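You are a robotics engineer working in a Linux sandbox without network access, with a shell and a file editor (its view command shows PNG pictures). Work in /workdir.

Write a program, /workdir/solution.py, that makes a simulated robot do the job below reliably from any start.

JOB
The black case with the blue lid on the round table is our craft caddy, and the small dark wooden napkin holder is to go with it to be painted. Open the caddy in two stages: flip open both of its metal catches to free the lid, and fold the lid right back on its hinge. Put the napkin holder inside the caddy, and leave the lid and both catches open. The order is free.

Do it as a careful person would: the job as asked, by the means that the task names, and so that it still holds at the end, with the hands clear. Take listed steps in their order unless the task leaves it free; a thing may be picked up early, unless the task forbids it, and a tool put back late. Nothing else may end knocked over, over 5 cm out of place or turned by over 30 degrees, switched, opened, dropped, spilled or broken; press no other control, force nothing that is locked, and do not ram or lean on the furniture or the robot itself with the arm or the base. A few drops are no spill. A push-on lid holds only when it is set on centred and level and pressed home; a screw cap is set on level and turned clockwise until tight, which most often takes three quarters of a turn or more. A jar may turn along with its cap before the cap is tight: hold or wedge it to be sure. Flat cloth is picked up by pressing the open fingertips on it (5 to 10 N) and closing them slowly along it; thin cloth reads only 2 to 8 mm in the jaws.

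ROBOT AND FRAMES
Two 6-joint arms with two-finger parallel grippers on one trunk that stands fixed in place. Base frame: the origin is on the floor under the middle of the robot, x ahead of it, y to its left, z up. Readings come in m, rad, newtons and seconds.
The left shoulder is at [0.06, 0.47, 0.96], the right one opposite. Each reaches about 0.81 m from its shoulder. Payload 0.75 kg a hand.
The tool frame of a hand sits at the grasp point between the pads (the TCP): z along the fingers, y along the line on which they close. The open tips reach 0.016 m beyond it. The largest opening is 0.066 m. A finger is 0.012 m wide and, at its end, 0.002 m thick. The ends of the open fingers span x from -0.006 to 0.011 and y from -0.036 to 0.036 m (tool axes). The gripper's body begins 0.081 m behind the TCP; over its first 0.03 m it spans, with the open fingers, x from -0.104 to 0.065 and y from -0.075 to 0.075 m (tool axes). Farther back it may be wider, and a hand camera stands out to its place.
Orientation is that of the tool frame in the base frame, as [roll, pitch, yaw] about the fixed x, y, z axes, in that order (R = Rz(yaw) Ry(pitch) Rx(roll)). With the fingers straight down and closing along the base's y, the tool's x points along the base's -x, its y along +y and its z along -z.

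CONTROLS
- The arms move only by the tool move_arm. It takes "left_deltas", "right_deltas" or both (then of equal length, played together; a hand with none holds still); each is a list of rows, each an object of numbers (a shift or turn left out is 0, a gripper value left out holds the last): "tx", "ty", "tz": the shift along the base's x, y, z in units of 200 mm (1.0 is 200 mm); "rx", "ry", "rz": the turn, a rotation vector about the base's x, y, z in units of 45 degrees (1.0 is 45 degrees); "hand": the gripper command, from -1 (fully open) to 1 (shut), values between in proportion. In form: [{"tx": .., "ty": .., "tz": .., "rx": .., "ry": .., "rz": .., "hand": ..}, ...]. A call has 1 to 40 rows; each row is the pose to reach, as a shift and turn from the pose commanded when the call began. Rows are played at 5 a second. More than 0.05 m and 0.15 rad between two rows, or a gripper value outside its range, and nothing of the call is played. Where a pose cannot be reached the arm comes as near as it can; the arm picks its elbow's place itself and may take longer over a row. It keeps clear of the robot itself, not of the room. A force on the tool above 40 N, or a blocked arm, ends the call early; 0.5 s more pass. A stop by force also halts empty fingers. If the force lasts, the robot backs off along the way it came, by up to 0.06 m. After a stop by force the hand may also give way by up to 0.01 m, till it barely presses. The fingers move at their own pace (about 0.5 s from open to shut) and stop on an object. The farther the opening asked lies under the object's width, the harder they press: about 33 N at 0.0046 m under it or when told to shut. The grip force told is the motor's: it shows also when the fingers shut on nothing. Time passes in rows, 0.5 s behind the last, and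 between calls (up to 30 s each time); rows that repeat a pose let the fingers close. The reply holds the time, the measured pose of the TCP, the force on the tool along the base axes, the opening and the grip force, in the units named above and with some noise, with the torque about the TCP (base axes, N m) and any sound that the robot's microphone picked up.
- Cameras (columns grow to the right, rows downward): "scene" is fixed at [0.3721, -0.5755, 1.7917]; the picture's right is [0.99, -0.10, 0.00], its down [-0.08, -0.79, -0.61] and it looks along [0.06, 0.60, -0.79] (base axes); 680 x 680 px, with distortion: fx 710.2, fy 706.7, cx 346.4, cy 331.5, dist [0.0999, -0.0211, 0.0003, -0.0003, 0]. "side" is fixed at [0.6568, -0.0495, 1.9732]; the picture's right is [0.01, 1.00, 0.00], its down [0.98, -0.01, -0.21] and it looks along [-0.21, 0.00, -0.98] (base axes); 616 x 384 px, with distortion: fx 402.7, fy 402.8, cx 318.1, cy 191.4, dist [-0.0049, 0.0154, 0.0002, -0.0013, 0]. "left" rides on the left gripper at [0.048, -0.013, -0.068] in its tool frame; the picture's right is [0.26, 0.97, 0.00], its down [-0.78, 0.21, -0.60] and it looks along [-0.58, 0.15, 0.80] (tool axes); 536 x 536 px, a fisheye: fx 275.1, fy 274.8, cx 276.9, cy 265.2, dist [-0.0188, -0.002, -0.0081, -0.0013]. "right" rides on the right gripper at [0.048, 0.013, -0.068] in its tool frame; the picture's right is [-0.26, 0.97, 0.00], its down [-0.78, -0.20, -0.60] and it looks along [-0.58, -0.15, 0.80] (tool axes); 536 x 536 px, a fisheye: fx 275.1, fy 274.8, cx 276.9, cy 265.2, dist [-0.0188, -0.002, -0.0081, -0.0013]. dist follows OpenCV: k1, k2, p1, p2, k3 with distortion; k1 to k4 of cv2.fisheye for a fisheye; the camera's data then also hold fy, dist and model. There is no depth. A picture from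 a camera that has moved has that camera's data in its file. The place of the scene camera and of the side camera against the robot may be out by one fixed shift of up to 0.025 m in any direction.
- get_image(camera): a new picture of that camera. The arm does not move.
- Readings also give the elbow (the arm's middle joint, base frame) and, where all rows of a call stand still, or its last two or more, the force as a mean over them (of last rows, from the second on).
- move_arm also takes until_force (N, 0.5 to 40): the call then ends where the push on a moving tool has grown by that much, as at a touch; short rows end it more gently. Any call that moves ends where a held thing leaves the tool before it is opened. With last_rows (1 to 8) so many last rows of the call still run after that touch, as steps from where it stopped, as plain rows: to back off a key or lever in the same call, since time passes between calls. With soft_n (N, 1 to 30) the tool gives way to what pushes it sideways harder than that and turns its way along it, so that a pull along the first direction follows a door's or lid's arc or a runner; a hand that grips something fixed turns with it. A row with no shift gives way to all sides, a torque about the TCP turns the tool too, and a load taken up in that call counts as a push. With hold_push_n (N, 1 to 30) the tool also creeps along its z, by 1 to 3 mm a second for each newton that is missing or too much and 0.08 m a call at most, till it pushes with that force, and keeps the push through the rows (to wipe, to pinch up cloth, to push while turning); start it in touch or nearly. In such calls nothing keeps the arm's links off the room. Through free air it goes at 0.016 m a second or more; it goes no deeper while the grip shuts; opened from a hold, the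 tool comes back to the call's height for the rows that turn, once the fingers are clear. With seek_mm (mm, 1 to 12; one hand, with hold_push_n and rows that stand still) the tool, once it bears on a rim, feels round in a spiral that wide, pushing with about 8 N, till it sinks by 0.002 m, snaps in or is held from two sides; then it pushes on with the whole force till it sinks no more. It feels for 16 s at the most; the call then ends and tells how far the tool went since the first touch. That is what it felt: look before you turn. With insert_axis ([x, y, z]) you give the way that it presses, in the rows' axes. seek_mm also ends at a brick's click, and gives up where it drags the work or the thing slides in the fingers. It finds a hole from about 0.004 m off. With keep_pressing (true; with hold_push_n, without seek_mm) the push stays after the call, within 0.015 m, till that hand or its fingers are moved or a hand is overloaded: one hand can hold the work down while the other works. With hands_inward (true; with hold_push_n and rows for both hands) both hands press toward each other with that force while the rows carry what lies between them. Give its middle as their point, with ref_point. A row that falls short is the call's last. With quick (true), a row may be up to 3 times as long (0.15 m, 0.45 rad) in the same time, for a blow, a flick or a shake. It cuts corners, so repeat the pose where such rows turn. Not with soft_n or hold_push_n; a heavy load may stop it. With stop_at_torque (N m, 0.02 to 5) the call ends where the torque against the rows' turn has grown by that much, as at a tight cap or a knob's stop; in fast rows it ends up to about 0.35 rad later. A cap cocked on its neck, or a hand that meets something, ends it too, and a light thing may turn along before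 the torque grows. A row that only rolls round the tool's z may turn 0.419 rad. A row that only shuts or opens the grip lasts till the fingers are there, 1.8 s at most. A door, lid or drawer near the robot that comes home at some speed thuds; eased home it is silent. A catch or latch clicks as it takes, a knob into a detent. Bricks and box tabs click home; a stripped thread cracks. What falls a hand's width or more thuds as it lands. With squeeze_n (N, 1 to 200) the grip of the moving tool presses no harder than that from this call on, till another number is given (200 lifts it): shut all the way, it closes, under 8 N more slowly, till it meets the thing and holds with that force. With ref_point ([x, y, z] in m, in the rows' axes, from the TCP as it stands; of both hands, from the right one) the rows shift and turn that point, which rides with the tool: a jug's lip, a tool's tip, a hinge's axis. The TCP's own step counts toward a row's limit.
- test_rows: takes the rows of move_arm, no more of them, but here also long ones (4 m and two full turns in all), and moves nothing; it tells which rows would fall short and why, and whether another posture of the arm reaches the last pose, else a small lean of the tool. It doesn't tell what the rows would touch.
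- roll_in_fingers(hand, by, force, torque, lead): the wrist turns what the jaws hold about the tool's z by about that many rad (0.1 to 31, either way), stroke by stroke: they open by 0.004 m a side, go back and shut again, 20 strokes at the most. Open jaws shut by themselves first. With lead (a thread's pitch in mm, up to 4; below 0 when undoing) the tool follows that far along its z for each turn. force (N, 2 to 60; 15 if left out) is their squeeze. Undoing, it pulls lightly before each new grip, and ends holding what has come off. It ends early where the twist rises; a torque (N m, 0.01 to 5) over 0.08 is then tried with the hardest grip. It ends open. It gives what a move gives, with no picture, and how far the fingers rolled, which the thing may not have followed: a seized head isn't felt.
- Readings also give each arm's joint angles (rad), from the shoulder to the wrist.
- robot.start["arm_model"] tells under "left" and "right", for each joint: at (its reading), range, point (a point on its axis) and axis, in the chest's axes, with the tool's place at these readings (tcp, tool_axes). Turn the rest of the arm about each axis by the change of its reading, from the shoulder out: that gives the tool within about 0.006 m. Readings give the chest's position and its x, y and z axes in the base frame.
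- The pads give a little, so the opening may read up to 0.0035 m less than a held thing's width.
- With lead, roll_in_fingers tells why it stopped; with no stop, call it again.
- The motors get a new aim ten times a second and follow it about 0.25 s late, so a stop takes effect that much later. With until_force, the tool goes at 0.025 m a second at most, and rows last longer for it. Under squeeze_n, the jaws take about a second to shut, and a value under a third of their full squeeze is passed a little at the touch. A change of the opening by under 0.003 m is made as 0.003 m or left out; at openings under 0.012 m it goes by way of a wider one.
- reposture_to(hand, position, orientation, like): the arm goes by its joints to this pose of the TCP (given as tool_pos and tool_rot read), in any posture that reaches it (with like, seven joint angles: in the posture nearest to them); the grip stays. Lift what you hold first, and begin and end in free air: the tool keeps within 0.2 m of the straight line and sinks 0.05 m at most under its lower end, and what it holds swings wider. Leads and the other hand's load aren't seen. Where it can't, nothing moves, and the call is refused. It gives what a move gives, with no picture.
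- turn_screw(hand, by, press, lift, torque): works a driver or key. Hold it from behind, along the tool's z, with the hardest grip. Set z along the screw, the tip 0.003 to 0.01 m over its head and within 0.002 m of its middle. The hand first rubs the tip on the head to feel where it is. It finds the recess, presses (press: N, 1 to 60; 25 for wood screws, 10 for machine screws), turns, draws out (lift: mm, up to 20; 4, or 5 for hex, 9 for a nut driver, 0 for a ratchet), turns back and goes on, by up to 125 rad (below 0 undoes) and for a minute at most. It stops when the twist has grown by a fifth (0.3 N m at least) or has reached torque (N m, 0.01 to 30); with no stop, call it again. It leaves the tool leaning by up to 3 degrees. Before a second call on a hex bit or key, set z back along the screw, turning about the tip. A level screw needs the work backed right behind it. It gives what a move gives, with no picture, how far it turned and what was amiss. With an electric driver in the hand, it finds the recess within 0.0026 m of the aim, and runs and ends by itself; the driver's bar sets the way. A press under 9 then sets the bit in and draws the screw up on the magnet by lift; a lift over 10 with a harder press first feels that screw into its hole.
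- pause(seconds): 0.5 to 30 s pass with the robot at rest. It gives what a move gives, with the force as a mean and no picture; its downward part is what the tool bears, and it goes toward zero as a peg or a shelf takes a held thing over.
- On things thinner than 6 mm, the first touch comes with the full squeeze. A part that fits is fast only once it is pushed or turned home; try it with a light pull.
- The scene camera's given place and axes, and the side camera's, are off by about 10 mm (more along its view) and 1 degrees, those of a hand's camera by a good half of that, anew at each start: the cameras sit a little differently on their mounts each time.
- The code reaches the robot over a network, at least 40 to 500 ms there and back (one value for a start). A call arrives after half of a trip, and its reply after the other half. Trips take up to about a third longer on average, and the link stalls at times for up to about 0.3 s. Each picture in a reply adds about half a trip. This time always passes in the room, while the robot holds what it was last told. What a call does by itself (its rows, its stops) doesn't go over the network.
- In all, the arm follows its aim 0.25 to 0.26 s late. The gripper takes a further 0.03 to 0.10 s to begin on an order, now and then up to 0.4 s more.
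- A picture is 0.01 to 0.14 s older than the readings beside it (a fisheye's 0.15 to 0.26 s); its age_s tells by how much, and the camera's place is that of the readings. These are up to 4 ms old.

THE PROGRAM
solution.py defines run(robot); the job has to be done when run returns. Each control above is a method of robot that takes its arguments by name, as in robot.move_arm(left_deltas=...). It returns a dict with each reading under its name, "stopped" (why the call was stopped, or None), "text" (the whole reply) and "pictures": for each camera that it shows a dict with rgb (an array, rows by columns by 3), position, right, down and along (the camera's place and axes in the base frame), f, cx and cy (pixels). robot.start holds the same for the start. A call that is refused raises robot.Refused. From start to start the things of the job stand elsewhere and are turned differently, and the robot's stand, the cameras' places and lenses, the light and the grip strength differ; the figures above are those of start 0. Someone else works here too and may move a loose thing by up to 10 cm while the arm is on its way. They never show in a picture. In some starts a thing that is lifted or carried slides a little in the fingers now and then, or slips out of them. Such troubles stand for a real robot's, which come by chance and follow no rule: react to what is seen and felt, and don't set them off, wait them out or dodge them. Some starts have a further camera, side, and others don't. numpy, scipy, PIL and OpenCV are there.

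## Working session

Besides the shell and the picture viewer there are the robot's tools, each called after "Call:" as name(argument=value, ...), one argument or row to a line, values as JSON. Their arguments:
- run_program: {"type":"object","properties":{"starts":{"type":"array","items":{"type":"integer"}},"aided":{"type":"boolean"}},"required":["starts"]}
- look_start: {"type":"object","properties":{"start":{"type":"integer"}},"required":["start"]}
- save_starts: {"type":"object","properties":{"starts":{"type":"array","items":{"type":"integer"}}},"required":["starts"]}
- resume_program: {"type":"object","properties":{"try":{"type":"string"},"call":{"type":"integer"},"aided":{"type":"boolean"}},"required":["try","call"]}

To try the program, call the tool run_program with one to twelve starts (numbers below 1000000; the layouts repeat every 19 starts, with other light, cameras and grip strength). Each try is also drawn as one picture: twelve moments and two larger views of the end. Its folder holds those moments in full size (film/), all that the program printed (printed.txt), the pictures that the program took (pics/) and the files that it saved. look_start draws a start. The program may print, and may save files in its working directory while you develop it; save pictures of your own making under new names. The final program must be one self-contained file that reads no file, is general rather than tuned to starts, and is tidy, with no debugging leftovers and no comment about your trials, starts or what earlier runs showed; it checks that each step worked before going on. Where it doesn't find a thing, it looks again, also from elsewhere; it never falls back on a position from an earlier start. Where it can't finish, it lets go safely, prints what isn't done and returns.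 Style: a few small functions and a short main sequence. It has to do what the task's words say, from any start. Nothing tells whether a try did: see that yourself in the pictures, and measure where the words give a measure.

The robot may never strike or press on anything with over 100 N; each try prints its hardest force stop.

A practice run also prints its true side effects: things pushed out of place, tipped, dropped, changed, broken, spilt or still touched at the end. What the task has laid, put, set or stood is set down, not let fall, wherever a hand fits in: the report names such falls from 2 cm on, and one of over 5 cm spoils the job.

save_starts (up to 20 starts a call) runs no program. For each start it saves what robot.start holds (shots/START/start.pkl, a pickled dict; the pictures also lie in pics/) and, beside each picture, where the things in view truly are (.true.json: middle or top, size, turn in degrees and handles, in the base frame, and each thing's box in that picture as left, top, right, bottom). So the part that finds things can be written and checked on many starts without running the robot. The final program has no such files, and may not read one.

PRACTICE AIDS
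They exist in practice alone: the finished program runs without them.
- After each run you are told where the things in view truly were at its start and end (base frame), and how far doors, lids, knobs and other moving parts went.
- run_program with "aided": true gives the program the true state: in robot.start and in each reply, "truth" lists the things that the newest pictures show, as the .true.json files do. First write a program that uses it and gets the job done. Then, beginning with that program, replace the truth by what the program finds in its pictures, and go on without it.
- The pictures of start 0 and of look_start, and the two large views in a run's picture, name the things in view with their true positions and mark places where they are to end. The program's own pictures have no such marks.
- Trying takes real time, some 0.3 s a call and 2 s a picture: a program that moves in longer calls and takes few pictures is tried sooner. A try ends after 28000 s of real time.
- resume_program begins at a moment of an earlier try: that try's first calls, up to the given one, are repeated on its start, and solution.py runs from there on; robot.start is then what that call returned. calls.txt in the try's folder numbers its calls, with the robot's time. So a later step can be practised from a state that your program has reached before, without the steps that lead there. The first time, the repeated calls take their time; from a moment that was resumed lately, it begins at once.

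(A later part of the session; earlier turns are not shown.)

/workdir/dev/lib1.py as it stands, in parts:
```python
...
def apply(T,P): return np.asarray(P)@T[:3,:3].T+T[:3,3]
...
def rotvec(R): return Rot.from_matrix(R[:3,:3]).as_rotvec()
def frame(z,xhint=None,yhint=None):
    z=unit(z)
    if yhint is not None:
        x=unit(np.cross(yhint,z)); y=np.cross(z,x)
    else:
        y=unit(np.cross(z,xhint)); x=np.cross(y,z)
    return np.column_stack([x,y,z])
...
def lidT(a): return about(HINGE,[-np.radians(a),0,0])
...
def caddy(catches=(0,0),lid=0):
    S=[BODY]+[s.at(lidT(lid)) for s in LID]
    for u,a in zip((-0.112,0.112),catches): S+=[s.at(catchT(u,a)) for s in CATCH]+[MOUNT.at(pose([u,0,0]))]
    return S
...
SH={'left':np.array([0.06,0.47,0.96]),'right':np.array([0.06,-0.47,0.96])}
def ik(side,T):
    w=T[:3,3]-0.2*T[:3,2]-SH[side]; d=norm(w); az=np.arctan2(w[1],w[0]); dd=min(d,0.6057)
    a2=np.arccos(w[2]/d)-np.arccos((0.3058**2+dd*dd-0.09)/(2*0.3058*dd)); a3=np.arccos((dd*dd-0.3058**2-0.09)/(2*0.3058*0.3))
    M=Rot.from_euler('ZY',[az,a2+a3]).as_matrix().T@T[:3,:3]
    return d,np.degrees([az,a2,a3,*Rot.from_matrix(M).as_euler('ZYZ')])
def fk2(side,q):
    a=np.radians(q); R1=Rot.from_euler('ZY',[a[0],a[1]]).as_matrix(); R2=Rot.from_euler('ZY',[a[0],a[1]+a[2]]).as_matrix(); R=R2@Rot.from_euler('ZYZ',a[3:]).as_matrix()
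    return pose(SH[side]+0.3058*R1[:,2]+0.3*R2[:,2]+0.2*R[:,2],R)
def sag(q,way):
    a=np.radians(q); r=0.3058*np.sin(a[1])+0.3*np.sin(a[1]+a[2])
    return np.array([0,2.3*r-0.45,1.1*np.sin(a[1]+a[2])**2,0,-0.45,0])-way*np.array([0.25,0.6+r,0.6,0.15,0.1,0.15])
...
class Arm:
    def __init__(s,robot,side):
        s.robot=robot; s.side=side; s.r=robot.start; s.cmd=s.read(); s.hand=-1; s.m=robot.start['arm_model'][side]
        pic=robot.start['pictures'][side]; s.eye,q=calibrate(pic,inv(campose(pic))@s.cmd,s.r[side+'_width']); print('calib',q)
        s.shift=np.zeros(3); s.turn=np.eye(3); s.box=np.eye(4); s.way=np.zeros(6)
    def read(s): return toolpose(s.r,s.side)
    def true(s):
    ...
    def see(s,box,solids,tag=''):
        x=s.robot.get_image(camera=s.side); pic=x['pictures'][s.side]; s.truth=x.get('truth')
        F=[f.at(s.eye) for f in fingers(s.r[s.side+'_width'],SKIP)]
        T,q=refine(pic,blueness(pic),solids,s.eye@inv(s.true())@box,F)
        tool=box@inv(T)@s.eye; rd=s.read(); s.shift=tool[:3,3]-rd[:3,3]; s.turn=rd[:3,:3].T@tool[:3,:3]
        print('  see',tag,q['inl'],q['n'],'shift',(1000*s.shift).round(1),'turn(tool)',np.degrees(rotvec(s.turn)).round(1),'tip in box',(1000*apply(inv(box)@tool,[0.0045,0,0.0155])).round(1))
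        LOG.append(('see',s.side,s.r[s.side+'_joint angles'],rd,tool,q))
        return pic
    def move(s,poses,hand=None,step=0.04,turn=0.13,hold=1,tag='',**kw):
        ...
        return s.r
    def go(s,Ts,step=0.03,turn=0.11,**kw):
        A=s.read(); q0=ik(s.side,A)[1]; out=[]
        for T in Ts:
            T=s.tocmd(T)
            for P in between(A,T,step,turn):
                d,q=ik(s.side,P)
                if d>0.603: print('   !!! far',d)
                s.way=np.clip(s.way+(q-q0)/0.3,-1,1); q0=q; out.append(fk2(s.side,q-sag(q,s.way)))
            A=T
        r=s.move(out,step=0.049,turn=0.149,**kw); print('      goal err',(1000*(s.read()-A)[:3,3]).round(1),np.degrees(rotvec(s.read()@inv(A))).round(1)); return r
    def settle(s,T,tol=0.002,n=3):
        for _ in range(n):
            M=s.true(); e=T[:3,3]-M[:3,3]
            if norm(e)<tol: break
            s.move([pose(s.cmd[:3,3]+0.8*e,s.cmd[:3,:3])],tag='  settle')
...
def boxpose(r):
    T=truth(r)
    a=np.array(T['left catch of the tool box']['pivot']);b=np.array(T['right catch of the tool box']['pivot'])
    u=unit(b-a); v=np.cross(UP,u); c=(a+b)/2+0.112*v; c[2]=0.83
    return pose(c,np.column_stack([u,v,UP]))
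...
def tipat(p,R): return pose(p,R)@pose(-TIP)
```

```bash
cd /workdir/dev; cat > e6.py <<'E'
def run(robot):
    st=pickle.load(open('/workdir/shots/4/start.pkl','rb')); now=robot.start; print(now.keys())
    class P: start=st
    A=Arm(P,'right'); A.robot=robot; A.r=now; A.cmd=A.read()
    A.move([A.cmd],tag='sync')
    box=boxpose(A.r); A.box=box
    at=lambda p,R:box@tipat(p,R)
    R=frame([0.1,0.35,-1],yhint=[0,-1,0])
    if (box[:3,:3]@R)[0,0]>0: R=R@np.diag([-1,-1,1])
    A.go([at([0,-0.11,0.235],R)],hold=2,tag='above',hand=-1); A.see(box,caddy((95,90)))
    A.go([at([0,0,0.24],R)],hand=-0.4,tag='over'); 
    A.go([at([0,0,0.183],R)],tag='down'); A.settle(at([0,0,0.183],R))
    A.move([A.cmd],hand=1,hold=4,tag='shut')
    robot.get_image(camera='scene')
    for a in (5,10,20,30,40):
        A.go([box@lidT(a)@tipat([0,0,0.183],R)],tag=f'lid{a}',step=0.01)
    robot.get_image(camera='scene')
    A.move([A.cmd],hand=-1,hold=4,tag='open')
    A.go([box@lidT(40)@tipat([0,0,0.26],R)],tag=f'off')
    robot.get_image(camera='scene')
    robot.get_image(camera='side')
E
cat lib1.py e6.py > ../solution.py
```

```text
(no output)
```

Call:
resume_program(
  try="006_start4",
  call=48,
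  aided=true,
)

```text
start 4: the program ran to its end; ended at 90 s after 20 calls; force stops 1, the hardest at 42 N; side effects: tool box was pushed out of place; picture: runs/007_start4/film.png
truly, at the start (base frame, m): left catch of the tool box middle [0.375, -0.217, 0.987], turned to -0.0 degrees (shut 0.0, open 95.0); right catch of the tool box middle [0.568, -0.33, 0.987], turned to -0.0 degrees (shut 0.0, open 95.0); tool box lid middle [0.527, -0.178, 0.997], turned to -0.0 degrees (shut 0.0, open 105.0); napkin holder middle [0.506, 0.264, 0.867], turned -47.0 degrees; tool box middle [0.528, -0.177, 0.891], turned -30.0 degrees; blue reel of thread middle [0.457, -0.4, 0.85], turned 90.0 degrees
truly, at the end (base frame, m): left catch of the tool box middle [0.308, -0.312, 0.93], turned to 95.0 degrees (shut 0.0, open 95.0); right catch of the tool box middle [0.509, -0.411, 0.934], turned to 91.1 degrees (shut 0.0, open 95.0); tool box lid middle [0.48, -0.215, 0.997], turned to -0.0 degrees (shut 0.0, open 105.0); napkin holder middle [0.506, 0.264, 0.867], turned -47.0 degrees; tool box middle [0.481, -0.214, 0.891], turned -26.0 degrees; blue reel of thread middle [0.457, -0.4, 0.85], turned 90.0 degrees
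truly, parts that move: left catch of the tool box turns from 0 (shut) to 95 (open) degrees: -0 at the start, -0 to 95 on the way, 95 at the end; right catch of the tool box turns from 0 (shut) to 95 (open) degrees: -0 at the start, -0 to 91.1 on the way, 91.1 at the end; tool box lid turns from 0 (shut) to 105 (open) degrees: -0 at the start, -0 to 12.7 on the way, -0 at the end
2, 0.891]0
  settle r err [ 5.  3. -4.] dq [ 0.2  1.4 -1.3 -0.5  0.2  0.2] F [16.1, 10.0, 9.0] w 0.0452 0.2 d0.504 tip [  0.2   1.2 188.3] 95.0 90.3 -0.0[0.505, -0.212, 0.891]0
  settle r err [5. 3. 0.] dq [ 0.3  0.9 -1.3 -0.5  0.   0.2] F [16.8, 10.1, 11.0] w 0.0452 0.0 d0.502 tip [  0.2   0.6 188.3] 95.0 90.3 -0.0[0.505, -0.212, 0.891]0
shut r err [4. 4. 0.] dq [ 0.4  0.8 -1.1 -0.6 -0.2  0.9] F [8.6, 6.5, 4.7] w 0.022 33.1 d0.502 tip [ -0.9   1.1 188.3] 95.0 90.4 -0.0[0.503, -0.214, 0.891]0
lid5 r err [ 0. -2. -2.] dq [-0.1  0.1  0.1 -0.1  0.2  0.9] F [-18.4, -11.5, -9.0] w 0.022 33.3 d0.539 tip [  1.5   8.9 195.9] 95.0 90.5 4.4[0.506, -0.213, 0.891]0
      goal err [2.8 2.1 3.9] [ 0.2 -0.2 -0.9]
lid10 r err [ 1. -1. -3.] dq [-0.2  0.3  0.   0.1 -0.   1.2] F [-19.6, -12.9, -11.9] w 0.022 33.2 d0.563 tip [  1.7  15.5 203.3] 95.0 90.5 9.0[0.506, -0.212, 0.891]0
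      goal err [3.2 2.1 2.8] [ 0.4 -0.3 -1.2]
   !!! far 0.6085060931080557
lid20 r err [ 3. -4. -9.] dq [-0.3  0.9  0.  -0.6  0.2  1.2] F [-8.8, -7.1, -7.1] w 0.0224 33.0 d0.606 tip [  2.1  23.8 209.1] 95.0 90.6 12.7[0.508, -0.212, 0.891]0
      goal err [ 0.4 -3.3 -6.6] [-0.7 -0.  -1.6]
   !!! far 0.6226976655386063
   !!! far 0.639430557729932
   !!! far 0.6559056280644185
lid30 r err [ 7. -4. -9.] dq [-0.6  1.1  0.  -0.7 -0.7  0.6] F [3.7, -1.4, -3.8] w 0.022 33.1 d0.606 tip [-10.6   4.2 198.3] 95.0 91.0 4.8[0.494, -0.213, 0.891]0
      goal err [-29.1 -28.8 -29.8] [-0.5 -0.7 -1.1]
   !!! far 0.6177947975994167
   !!! far 0.6297687851753994
   !!! far 0.6417017048975681
   !!! far 0.6535916588239822
   !!! far 0.6654368157578164
   !!! far 0.6772354070154842
   !!! far 0.6889857226901416
   !!! far 0.7006861083504846
lid40 r err [12. -1. -9.] dq [-0.6 -1.8  5.2  0.4 -5.4  1.5] F [13.9, 6.3, -1.7] w 0.022 33.3 d0.606 tip [-21.2  -9.5 189.5] 95.0 91.1 -0.0[0.482, -0.213, 0.891]0
     > heard: click
      goal err [-55.2 -52.3 -47.5] [ 1.1 -2.6 -0. ]
open r err [10.  3. -8.] dq [-0.2 -1.5  4.2  0.5 -4.8  0.8] F [11.9, 6.8, 0.6] w 0.066 0.2 d0.606 tip [-25.3  -7.8 190.6] 95.0 91.1 -0.0[0.481, -0.214, 0.891]0
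   !!! far 0.6321222479180068
   !!! far 0.6594220209424161
   !!! far 0.6867695344607342
   !!! far 0.7141580066272735
   !!! far 0.7415816414593205
   !!! far 0.7690354563189766
off r err [  5.   1. -17.] dq [-0.  -4.2 11.9  1.1 -7.2  2.1] F [21.0, 17.8, 8.0] w 0.066 0.0 d0.606 tip [-47.2 -22.6 222.6] 95.0 91.1 -0.0[0.481, -0.214, 0.891]0
      goal err [-108.9  -93.3  -73.4] [ 1.1 -2.3  0.6]
```

```bash
cd /workdir/dev; cat > e6.py <<'E'
def run(robot):
    st=pickle.load(open('/workdir/shots/4/start.pkl','rb')); now=robot.start
    class P: start=st
    A=Arm(P,'right'); A.robot=robot; A.r=now; A.cmd=A.read()
    A.move([A.cmd],tag='sync')
    box=boxpose(A.r); A.box=box
    at=lambda p,R:box@tipat(p,R)
    R=frame([0.3,0.0,-1],yhint=[0,-1,0])
    if (box[:3,:3]@R)[0,0]>0: R=R@np.diag([-1,-1,1])
    A.go([at([0,-0.11,0.235],R)],hold=2,tag='above',hand=-1); A.see(box,caddy((95,90)))
    A.go([at([0,0,0.24],R)],hand=-0.4,tag='over'); 
    A.go([at([0,0,0.181],R)],tag='down'); A.settle(at([0,0,0.181],R))
    A.move([A.cmd],hand=1,hold=4,tag='shut')
    for a in (5,10,20,30,40):
        p=apply(lidT(a),[0,0,0.191])
        A.go([at(p-[0,0,0.01],R)],tag=f'lid{a}',step=0.01)
    robot.get_image(camera='scene')
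    A.move([A.cmd],hand=-0.4,hold=4,tag='open')
    A.go([at(p+[0,0,0.04],R)],tag=f'off')
    A.move([A.cmd],hold=10,tag='wait')
    robot.get_image(camera='scene')
    robot.get_image(camera='side')
E
cat lib1.py e6.py > ../solution.py
```

```text
(no output)
```

Call:
resume_program(
  try="006_start4",
  call=48,
  aided=true,
)

```text
start 4: the program ran to its end; ended at 88 s after 18 calls; force stops 1, the hardest at 40 N; side effects: none; picture: runs/008_start4/film.png
truly, at the start (base frame, m): left catch of the tool box middle [0.375, -0.217, 0.987], turned to -0.0 degrees (shut 0.0, open 95.0); right catch of the tool box middle [0.568, -0.33, 0.987], turned to -0.0 degrees (shut 0.0, open 95.0); tool box lid middle [0.527, -0.178, 0.997], turned to -0.0 degrees (shut 0.0, open 105.0); napkin holder middle [0.506, 0.264, 0.867], turned -47.0 degrees; tool box middle [0.528, -0.177, 0.891], turned -30.0 degrees; blue reel of thread middle [0.457, -0.4, 0.85], turned 90.0 degrees
truly, at the end (base frame, m): left catch of the tool box middle [0.331, -0.294, 0.93], turned to 95.0 degrees (shut 0.0, open 95.0); right catch of the tool box middle [0.528, -0.4, 0.934], turned to 90.8 degrees (shut 0.0, open 95.0); tool box lid middle [0.506, -0.203, 0.997], turned to -0.0 degrees (shut 0.0, open 105.0); napkin holder middle [0.506, 0.264, 0.867], turned -47.0 degrees; tool box middle [0.507, -0.202, 0.891], turned -28.0 degrees; blue reel of thread middle [0.457, -0.4, 0.85], turned 90.0 degrees
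truly, parts that move: left catch of the tool box turns from 0 (shut) to 95 (open) degrees: -0 at the start, -0 to 95 on the way, 95 at the end; right catch of the tool box turns from 0 (shut) to 95 (open) degrees: -0 at the start, -0 to 90.8 on the way, 90.8 at the end; tool box lid turns from 0 (shut) to 105 (open) degrees: -0 at the start, -0 to 23.3 on the way, -0 at the end
 F [19.3, 15.5, 6.5] w 0.046 0.0 d0.553 tip [  0.8   2.5 183.5] 95.0 90.3 -0.0[0.505, -0.212, 0.891]0
      goal err [1.8 1.9 2.5] [-0.3 -0.4  0.1]
  settle r err [  4.   2. -15.] dq [ 0.2  2.3 -0.8 -0.6  0.3 -0.2] F [19.0, 14.9, 5.5] w 0.046 0.2 d0.550 tip [ -0.3   0.4 182. ] 95.0 90.3 -0.0[0.505, -0.212, 0.891]0
shut r err [  4.   2. -15.] dq [ 0.2  2.3 -0.8 -0.5  0.4 -0.2] F [11.0, 10.2, 0.5] w 0.0216 33.7 d0.550 tip [ -0.7   0.4 181.8] 95.0 90.4 -0.0[0.505, -0.212, 0.891]0
lid5 r err [  1.  -2. -10.] dq [-0.1  1.1 -0.  -0.5  0.5 -0.2] F [-23.3, -18.1, -15.4] w 0.0216 33.2 d0.565 tip [  1.6   8.7 185.6] 95.0 90.5 2.1[0.51, -0.207, 0.891]0
      goal err [ 2.8  1.5 -4.4] [-0.8  0.5  0. ]
lid10 r err [  2.  -4. -13.] dq [-0.4  1.2  0.3 -0.3  0.3 -0.7] F [-21.7, -19.5, -19.1] w 0.022 32.8 d0.574 tip [  2.2  14.6 190.8] 95.0 90.5 4.9[0.512, -0.206, 0.891]0
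      goal err [ 2.9  0.4 -7.6] [-1.   0.9  0.4]
lid20 r err [  4.  -2. -15.] dq [-0.3  2.5 -1.6 -0.5  1.4 -0.4] F [9.8, 7.5, 6.8] w 0.022 33.4 d0.593 tip [  2.7  31.5 202.9] 95.0 90.7 11.7[0.516, -0.2, 0.891]0
     > stopped in row 4 (right hand): the force on the tool passed its limit at 40 N (the readings are from after the stop); the commanded pose is now the measured one
      goal err [  3.8   0.9 -10.3] [-1.2  1.2 -0.3]
   !!! far 0.6065841723015744
   !!! far 0.6124293904237537
lid30 r err [  3.   5. -19.] dq [ 0.1  2.   0.   0.5 -0.3 -0.2] F [5.7, 4.0, -10.1] w 0.0216 32.9 d0.606 tip [ -5.4  45.7 222.5] 95.0 90.8 23.3[0.507, -0.202, 0.891]0
      goal err [-5.7  0.7 -2.5] [ 0.6 -0.2  0.6]
   !!! far 0.6148284512987844
   !!! far 0.6239532902147331
   !!! far 0.633082151470169
lid40 r err [  3.  -5. -10.] dq [-0.5 -1.6  5.2 -0.  -2.1 -0.3] F [5.6, 1.4, -0.5] w 0.022 32.9 d0.606 tip [ -5.2  41.9 219.8] 95.0 90.8 21.6[0.507, -0.202, 0.891]0
      goal err [-17.5 -19.7 -13.6] [-0.6  0.1  0.3]
open r err [-1. -2.  6.] dq [ 0.  -1.4  1.5 -0.3 -0.6  0. ] F [-8.0, -7.9, -2.2] w 0.046 0.0 d0.606 tip [-10.2  43.3 235.7] 95.0 90.8 -0.0[0.507, -0.202, 0.891]0
     > heard: click
   !!! far 0.6322342251082302
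   !!! far 0.6591827567877383
off r err [  3.   5. -10.] dq [ 0.2  0.5  1.1  0.2 -1.2  0.6] F [5.1, 5.7, -2.5] w 0.046 0.1 d0.606 tip [-16.8  26.1 267.5] 95.0 90.8 -0.0[0.507, -0.202, 0.891]0
      goal err [-35.9 -28.2 -15.9] [ 1.5 -1.8 -0. ]
wait r err [  3.   5. -12.] dq [ 0.2  1.4  0.  -0.  -0.3  0.1] F [3.4, 3.3, -3.9] w 0.046 0.2 d0.606 tip [-16.8  25.5 265. ] 95.0 90.8 -0.0[0.507, -0.202, 0.891]0
```

```bash
cd /workdir/dev; python3 - <<'E'
s=open('lib1.py').read()
s=s.replace("s.way=np.zeros(6)\n","s.way=np.zeros(6); s.bias=np.zeros(6)\n")
s=s.replace("def go(s,Ts,step=0.03,turn=0.11,**kw):","def go(s,Ts,step=0.03,turn=0.11,learn=0.7,**kw):")
s=s.replace("out.append(fk2(s.side,q-sag(q,s.way)))","out.append(fk2(s.side,q-sag(q,s.way)-s.bias))")
s=s.replace("""r=s.move(out,step=0.049,turn=0.149,**kw); print('      goal err',(1000*(s.read()-A)[:3,3]).round(1),np.degrees(rotvec(s.read()@inv(A))).round(1)); return r""",
"""r=s.move(out,step=0.049,turn=0.149,**kw); s.err=(s.read()-A)[:3,3]
        if not r['stopped']: s.bias+=learn*np.clip(ik(s.side,s.read())[1]-q,-1.5,1.5)
        print('      goal err',(1000*s.err).round(1),np.degrees(rotvec(s.read()@inv(A))).round(1),'bias',s.bias.round(1)); return r
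    def reach(s,T,tol=0.002,n=4,**kw):
        for _ in range(n):
            s.go([T],**kw)
            if norm(s.err)<tol: break""")
open('lib1.py','w').write(s)
E
cat > e7.py <<'E'
def run(robot):
    box=boxpose(robot.start); best=[]
    for side in SH:
      for u in (-0.112,0.112):
        for a in np.arange(-30,31,5):
          for sg in (1,-1):
            R=frame([np.tan(np.radians(a)),-0.27,-1],yhint=[0,sg,0])
            T=box@tipat([u,-0.11,0.19],R); d,q=ik(side,T)
            best.append((max(d,0.5)+0.001*abs(a)+0.0003*abs(q[5])+0.01*max(0,q[4]-115),side,u,R,d,q))
    _,side,u,R,d,q=min(best,key=lambda x:x[0]); print('plan',side,u,d,q.round(0))
    A=Arm(robot,side); A.box=box
    at=lambda p,R:box@tipat(p,R)
    c=R[:,1]*np.sign(R[1,1])
    A.go([at([u,-0.12,0.25],R)],hold=2,tag='above',hand=-1); A.see(box,caddy())
    p=np.array([u,-0.078,0.179])-0.033*c
    A.reach(at(p+[0,0,0.015],R),tag='near'); A.see(box,caddy())
    A.reach(at(p+[0,0,0.008],R),tag='near')
    A.go([at(p-[0,0,0.002],R)],tag='touch',learn=0)
    for w in (0.058,0.05,0.042,0.034,0.026):
        A.move([A.cmd],tag=f'W{w}',hand=1-w/0.033,hold=0)
E
cat lib1.py e7.py > ../solution.py
```

```text
(no output)
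```

Call:
run_program(
  starts=[0,1,2,3,4,5,10,12,13,14,15,16],
  aided=true,
)

```text
start 0: the program ran to its end; ended at 13 s after 12 calls; force stops 0; side effects: tool box left catch is still touched; picture: runs/009_start0/film.png
truly, at the start (base frame, m): left catch of the tool box middle [0.378, -0.231, 0.987], turned to -0.0 degrees (shut 0.0, open 95.0); right catch of the tool box middle [0.594, -0.289, 0.987], turned to -0.0 degrees (shut 0.0, open 95.0); tool box lid middle [0.515, -0.153, 0.997], turned to -0.0 degrees (shut 0.0, open 105.0); napkin holder middle [0.511, 0.102, 0.867], turned -57.0 degrees; tool box middle [0.515, -0.152, 0.891], turned -15.0 degrees; blue reel of thread middle [0.5, -0.522, 0.85], turned 90.0 degrees
truly, at the end (base frame, m): left catch of the tool box middle [0.376, -0.241, 0.987], turned to 0.1 degrees (shut 0.0, open 95.0); right catch of the tool box middle [0.594, -0.293, 0.987], turned to 0.0 degrees (shut 0.0, open 95.0); tool box lid middle [0.511, -0.159, 0.997], turned to -0.0 degrees (shut 0.0, open 105.0); napkin holder middle [0.511, 0.102, 0.867], turned -57.0 degrees; tool box middle [0.511, -0.158, 0.891], turned -13.0 degrees; blue reel of thread middle [0.5, -0.522, 0.85], turned 90.0 degrees
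truly, parts that move: left catch of the tool box turns from 0 (shut) to 95 (open) degrees: -0 at the start, -0 to 0.1 on the way, 0.1 at the end; right catch of the tool box turns from 0 (shut) to 95 (open) degrees: -0 at the start, -0 to -0 on the way, 0 at the end; tool box lid turns from 0 (shut) to 105 (open) degrees: -0 at the start, -0 to -0 on the way, -0 at the end
plan right -0.112 0.5035430742701119 [ 45.  25.  68. -16.  96.  61.]
calib {'n': 113, 'inl': 95, 'sd': array([0.004 , 0.0043, 0.002 , 0.0004, 0.0003, 0.0003])}
above r err [-0. -0. -2.] dq [ 0.2  0.1  0.4 -0.3 -0.1 -0.1] F [-10.7, -14.1, -9.0] w 0.0659 0.1 d0.535 tip [-111.3 -116.2  252.9] -0.0 -0.0 -0.0[0.515, -0.152, 0.891]0
      goal err [1.4 3.5 3. ] [-0.1 -0.6  0.2] bias [ 0.3  0.4 -0.9 -0.3  0.3  0. ]
  see  94 111 shift [-2.6  7.7 -3.2] turn(tool) [-3.1 -0.9 -0.9] tip in box [-115.6 -108.8  249.5]
near r err [-2.  1.  3.] dq [ 0.5 -0.3 -0.1 -0.6  0.3 -0.1] F [1.3, 2.9, 7.5] w 0.0659 0.0 d0.515 tip [-115.4 -111.6  202.7] -0.0 -0.0 -0.0[0.515, -0.152, 0.891]0
      goal err [-2.3 -1.1  0.3] [-0.5  0.1  0.1] bias [ 0.5  0.2 -0.7 -0.5  0.5  0.1]
near r err [-3. -0. -1.] dq [ 0.5  0.   0.4 -0.7  0.5  0. ] F [-12.6, -11.8, -6.3] w 0.0659 0.1 d0.518 tip [-112.8 -110.6  201.4] -0.0 -0.0 -0.0[0.515, -0.152, 0.891]0
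      goal err [ 0.5 -0.8 -1. ] [-0.3  0.2 -0.3] bias [ 0.4  0.4 -0.8 -0.6  0.7  0.1]
  see  80 87 shift [-3.4  7.2 -4.1] turn(tool) [-4.  -0.5 -0.9] tip in box [-113.6 -111.   200.5]
near r err [-1. -0.  2.] dq [ 0.2 -0.3  0.  -0.4  0.1 -0.1] F [2.0, 2.2, 7.0] w 0.0659 0.0 d0.514 tip [-113.8 -110.   195.2] -0.0 -0.0 -0.0[0.515, -0.152, 0.891]0
      goal err [-0.3 -0.1 -0.1] [ 0.1 -0.1  0.2] bias [ 0.4  0.3 -0.6 -0.6  0.5  0. ]
touch r err [-1. -0.  5.] dq [ 0.3 -0.5 -0.2 -0.7  0.4 -0.2] F [3.5, 4.0, 13.4] w 0.0653 0.0 d0.509 tip [-113.7 -110.3  188.6] -0.0 -0.0 -0.0[0.515, -0.152, 0.891]0
      goal err [-0.4 -0.4  3.3] [ 0.  -0.3  0.1] bias [ 0.4  0.3 -0.6 -0.6  0.5  0. ]
W0.058 r err [-1.  0.  4.] dq [ 0.4 -0.5 -0.  -0.6  0.1 -0.1] F [3.6, 3.5, 11.0] w 0.0582 0.0 d0.509 tip [-113.7 -109.8  187.4] -0.0 -0.0 -0.0[0.515, -0.152, 0.891]0
W0.05 r err [-1.  1.  3.] dq [ 0.4 -0.4 -0.  -0.6 -0.  -0.2] F [3.0, 2.3, 7.4] w 0.0504 0.4 d0.509 tip [-113.8 -109.2  186.6] 0.0 -0.0 -0.0[0.515, -0.152, 0.891]0
W0.042 r err [-1.  2.  2.] dq [ 0.5 -0.2 -0.1 -0.5 -0.1  0. ] F [0.7, 2.5, 3.7] w 0.0424 0.2 d0.509 tip [-114.  -108.3  185.5] 0.0 -0.0 -0.0[0.514, -0.154, 0.891]0
W0.034 r err [-1.  2.  2.] dq [ 0.5 -0.2  0.  -0.4 -0.2  0.1] F [2.6, 4.7, 6.9] w 0.0347 1.6 d0.509 tip [-114.4 -108.2  185. ] 0.0 -0.0 -0.0[0.512, -0.156, 0.891]0
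W0.026 r err [-1.  2.  1.] dq [ 0.5 -0.3  0.1 -0.3 -0.3 -0. ] F [4.5, 5.5, 7.7] w 0.0262 1.5 d0.509 tip [-114.8 -107.7  184.6] 0.1 0.0 -0.0[0.511, -0.158, 0.891]0

start 1: the program ran to its end; ended at 16 s after 15 calls; force stops 0; side effects: tool box left catch is still touched; picture: runs/009_start1/film.png
truly, at the start (base frame, m): left catch of the tool box middle [0.399, -0.153, 0.987], turned to -0.0 degrees (shut 0.0, open 95.0); right catch of the tool box middle [0.62, -0.189, 0.987], turned to -0.0 degrees (shut 0.0, open 95.0); tool box lid middle [0.527, -0.062, 0.997], turned to -0.0 degrees (shut 0.0, open 105.0); napkin holder middle [0.563, 0.248, 0.867], turned -100.0 degrees; tool box middle [0.527, -0.061, 0.891], turned -9.0 degrees
truly, at the end (base frame, m): left catch of the tool box middle [0.399, -0.162, 0.987], turned to 0.0 degrees (shut 0.0, open 95.0); right catch of the tool box middle [0.621, -0.192, 0.987], turned to -0.0 degrees (shut 0.0, open 95.0); tool box lid middle [0.525, -0.068, 0.997], turned to -0.0 degrees (shut 0.0, open 105.0); napkin holder middle [0.563, 0.248, 0.867], turned -100.0 degrees; tool box middle [0.525, -0.067, 0.891], turned -8.0 degrees; blue reel of thread middle [0.621, -0.3, 0.85], turned 90.0 degrees
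truly, parts that move: left catch of the tool box turns from 0 (shut) to 95 (open) degrees: -0 at the start, -0 to -0 on the way, 0 at the end; right catch of the tool box turns from 0 (shut) to 95 (open) degrees: -0 at the start, -0 to -0 on the way, -0 at the end; tool box lid turns from 0 (shut) to 105 (open) degrees: -0 at the start, -0 to -0 on the way, -0 at the end
.8  0.5 -0.9] [-0.5  0.   0. ] bias [ 0.4  0.5 -0.7 -0.3  0.6 -0. ]
near r err [-2.  3. -4.] dq [ 0.6  0.6 -0.  -0.5  0.4  0. ] F [-0.8, 1.2, 2.6] w 0.0659 0.1 d0.525 tip [-116.7 -109.9  199.6] -0.0 -0.0 -0.0[0.527, -0.061, 0.891]0
      goal err [-1.   0.5 -0.9] [-0.4 -0.1  0.1] bias [ 0.6  0.6 -0.7 -0.5  0.7  0.1]
  see  61 76 shift [-3.4  2.6 -6.6] turn(tool) [-2.3  1.   4. ] tip in box [-116.7 -110.5  195.4]
near r err [ -1.   4. -16.] dq [ 0.5  2.1 -0.  -0.4  0.3 -0.1] F [10.3, 17.5, 3.5] w 0.0659 0.1 d0.523 tip [-114.8 -111.2  190.9] -0.0 -0.0 -0.0[0.527, -0.061, 0.891]0
      goal err [ 0.9 -1.2 -2.6] [-0.1  0.4 -0.2] bias [ 0.4  0.7 -0.6 -0.3  0.6  0. ]
near r err [  1.   2. -17.] dq [ 0.2  2.   0.4 -0.4  0.1  0.2] F [7.5, 9.8, 0.0] w 0.0659 0.0 d0.524 tip [-114.9 -111.4  195.3] -0.0 -0.0 -0.0[0.527, -0.061, 0.891]0
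      goal err [ 0.6 -1.5  1.8] [ 0.3 -0.3 -0.3] bias [ 0.3  0.5 -0.4 -0.4  0.6  0.2]
near r err [-0. -2. -8.] dq [ 0.1  0.6  0.8 -0.5  0.1  0.3] F [-4.4, -10.0, -6.4] w 0.0659 0.0 d0.525 tip [-115.2 -110.7  196. ] -0.0 -0.0 -0.0[0.527, -0.061, 0.891]0
      goal err [ 0.4 -0.8  2.5] [ 0.4 -0.2 -0.1] bias [ 0.2  0.2 -0.4 -0.4  0.5  0.3]
near r err [-1. -1. -1.] dq [ 0.1  0.1  0.2 -0.4  0.3 -0.2] F [-9.1, -15.3, -7.1] w 0.0659 0.0 d0.525 tip [-116.1 -108.6  193.5] -0.0 -0.0 -0.0[0.527, -0.061, 0.891]0
      goal err [-0.1  1.6  0. ] [-0.2  0.2  0.3] bias [ 0.3  0.5 -0.8 -0.3  0.7 -0.1]
touch r err [-0.  2. -2.] dq [ 0.5  0.8 -0.4 -0.9  0.6  0.3] F [6.2, 12.0, 9.6] w 0.0655 0.1 d0.518 tip [-116.3 -109.5  184.7] -0.0 -0.0 -0.0[0.527, -0.061, 0.891]0
      goal err [-0.6  0.7  1.1] [-0.1 -0.5 -0.3] bias [ 0.3  0.5 -0.8 -0.3  0.7 -0.1]
W0.058 r err [-0.  2. -3.] dq [ 0.4  0.7 -0.2 -0.7  0.3  0.1] F [5.5, 11.1, 7.7] w 0.0577 0.1 d0.518 tip [-116.7 -109.2  184. ] -0.0 -0.0 -0.0[0.527, -0.061, 0.891]0
W0.05 r err [-1.  3. -4.] dq [ 0.5  0.7  0.  -0.7 -0.1  0.3] F [6.6, 12.3, 8.7] w 0.0495 0.1 d0.518 tip [-116.9 -108.5  183. ] 0.0 -0.0 -0.0[0.527, -0.061, 0.891]0
W0.042 r err [-1.  4. -5.] dq [ 0.5  0.8 -0.1 -0.4 -0.   0.1] F [-0.4, 0.5, -0.1] w 0.0417 1.2 d0.518 tip [-117.7 -107.6  182.3] 0.0 0.0 -0.0[0.526, -0.063, 0.891]0
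W0.034 r err [-2.  4. -5.] dq [ 0.6  0.7 -0.1 -0.3 -0.1  0.1] F [2.7, 4.9, 2.3] w 0.0343 1.4 d0.518 tip [-118.3 -107.1  182.1] 0.0 0.0 -0.0[0.526, -0.065, 0.891]0
W0.026 r err [-2.  5. -5.] dq [ 0.7  0.7  0.1 -0.3 -0.3  0.1] F [3.4, 9.2, 2.9] w 0.0269 1.7 d0.518 tip [-118.7 -106.6  182. ] 0.0 0.0 -0.0[0.525, -0.067, 0.891]0

start 2: the program ran to its end; ended at 15 s after 13 calls; force stops 0; side effects: tool box right catch is still touched; picture: runs/009_start2/film.png
truly, at the start (base frame, m): left catch of the tool box middle [0.562, 0.134, 0.987], turned to -0.0 degrees (shut 0.0, open 95.0); right catch of the tool box middle [0.352, 0.055, 0.987], turned to -0.0 degrees (shut 0.0, open 95.0); tool box lid middle [0.496, -0.009, 0.997], turned to -0.0 degrees (shut 0.0, open 105.0); napkin holder middle [0.516, 0.269, 0.867], turned -104.0 degrees; tool box middle [0.496, -0.01, 0.891], turned -159.0 degrees; blue reel of thread middle [0.5, -0.378, 0.85], turned 90.0 degrees
truly, at the end (base frame, m): left catch of the tool box middle [0.562, 0.136, 0.987], turned to -0.0 degrees (shut 0.0, open 95.0); right catch of the tool box middle [0.351, 0.06, 0.987], turned to 0.0 degrees (shut 0.0, open 95.0); tool box lid middle [0.494, -0.006, 0.997], turned to -0.0 degrees (shut 0.0, open 105.0); napkin holder middle [0.516, 0.269, 0.867], turned -104.0 degrees; tool box middle [0.494, -0.007, 0.891], turned -160.0 degrees
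truly, parts that move: left catch of the tool box turns from 0 (shut) to 95 (open) degrees: -0 at the start, -0 to -0 on the way, -0 at the end; right catch of the tool box turns from 0 (shut) to 95 (open) degrees: -0 at the start, -0 to -0 on the way, 0 at the end; tool box lid turns from 0 (shut) to 105 (open) degrees: -0 at the start, -0 to -0 on the way, -0 at the end
1  1.5 -0.2 -0.8  0.5] F [-10.6, -24.4, -12.3] w 0.066 0.0 d0.586 tip [ 111.6 -122.   248.3] -0.0 -0.0 -0.0[0.496, -0.01, 0.891]0
      goal err [-0.4  2.  -1.7] [ 0.  -0.2 -0.1] bias [ 0.2  0.2 -0.1 -0.3 -0.2  0.3]
  see  91 124 shift [ 1.1 -0.8 -3.1] turn(tool) [ 1.2 -0.6 -0.1] tip in box [ 110.7 -120.6  245.1]
near r err [  1.   3. -26.] dq [ 0.2  2.3  0.4 -0.6 -0.2  0.4] F [10.1, 23.5, 6.8] w 0.066 0.0 d0.552 tip [ 114.5 -107.8  196.5] -0.0 -0.0 -0.0[0.496, -0.01, 0.891]0
      goal err [ 2.  -1.6 -4. ] [-0.6  0.2 -0.5] bias [ 0.   0.4 -0.1 -0.4  0.1  0.4]
near r err [  3.   2. -26.] dq [ 0.1  2.1  0.7 -0.8 -0.3  0.7] F [9.8, 20.9, 5.9] w 0.066 0.0 d0.553 tip [ 115.3 -108.6  199.9] -0.0 -0.0 -0.0[0.496, -0.01, 0.891]0
      goal err [ 0.9 -1.2 -0.6] [-0.1 -0.1 -0.3] bias [-0.   0.4  0.1 -0.6  0.   0.6]
  see  71 118 shift [-5.5 -1.1  3.8] turn(tool) [1.7 0.9 0. ] tip in box [ 122.1 -110.5  206.8]
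near r err [ -1.   3. -24.] dq [ 0.4  2.1  0.3 -0.6  0.1  0.7] F [11.1, 20.8, 5.7] w 0.066 0.0 d0.544 tip [ 117.  -110.7  195.1] -0.0 -0.0 -0.0[0.496, -0.01, 0.891]0
      goal err [-1.3  0.2  1.6] [-0.1  0.  -0. ] bias [ 0.1  0.3 -0.1 -0.7  0.3  0.7]
near r err [ -1.   3. -21.] dq [ 0.4  1.9  0.3 -0.6  0.   0.6] F [9.4, 20.9, 6.3] w 0.0658 0.0 d0.544 tip [ 115.8 -110.5  195.2] -0.0 -0.0 -0.0[0.496, -0.01, 0.891]0
      goal err [-0.1  0.3  1.7] [ 0.1 -0.1  0.1] bias [ 0.1  0.3 -0.2 -0.6  0.4  0.7]
touch r err [-1.  3. -5.] dq [ 0.2  0.7 -0.3 -0.2 -0.1 -0. ] F [3.7, 14.1, 12.8] w 0.0658 0.1 d0.539 tip [ 114.2 -110.6  195.7] -0.0 -0.0 -0.0[0.496, -0.01, 0.891]0
      goal err [ 1.2  0.7 12.1] [ 1.2 -0.6  0.3] bias [ 0.1  0.3 -0.2 -0.6  0.4  0.7]
W0.058 r err [ 0.  2. -6.] dq [ 0.1  0.6  0.1 -0.3 -0.4  0.1] F [4.8, 13.9, 11.9] w 0.058 0.0 d0.539 tip [ 113.4 -109.6  194.4] -0.0 -0.0 -0.0[0.496, -0.01, 0.891]0
W0.05 r err [ 1.  1. -6.] dq [-0.1  0.6  0.   0.1 -0.2 -0.1] F [-3.0, -3.7, -0.9] w 0.0499 0.1 d0.539 tip [ 113.4 -108.3  194.1] -0.0 0.0 -0.0[0.496, -0.01, 0.891]0
W0.042 r err [ 2. -0. -7.] dq [-0.1  0.6  0.1 -0.2 -0.  -0.1] F [-5.9, -12.0, -3.9] w 0.0419 0.1 d0.539 tip [ 112.8 -106.7  193.6] -0.0 0.0 -0.0[0.496, -0.01, 0.891]0
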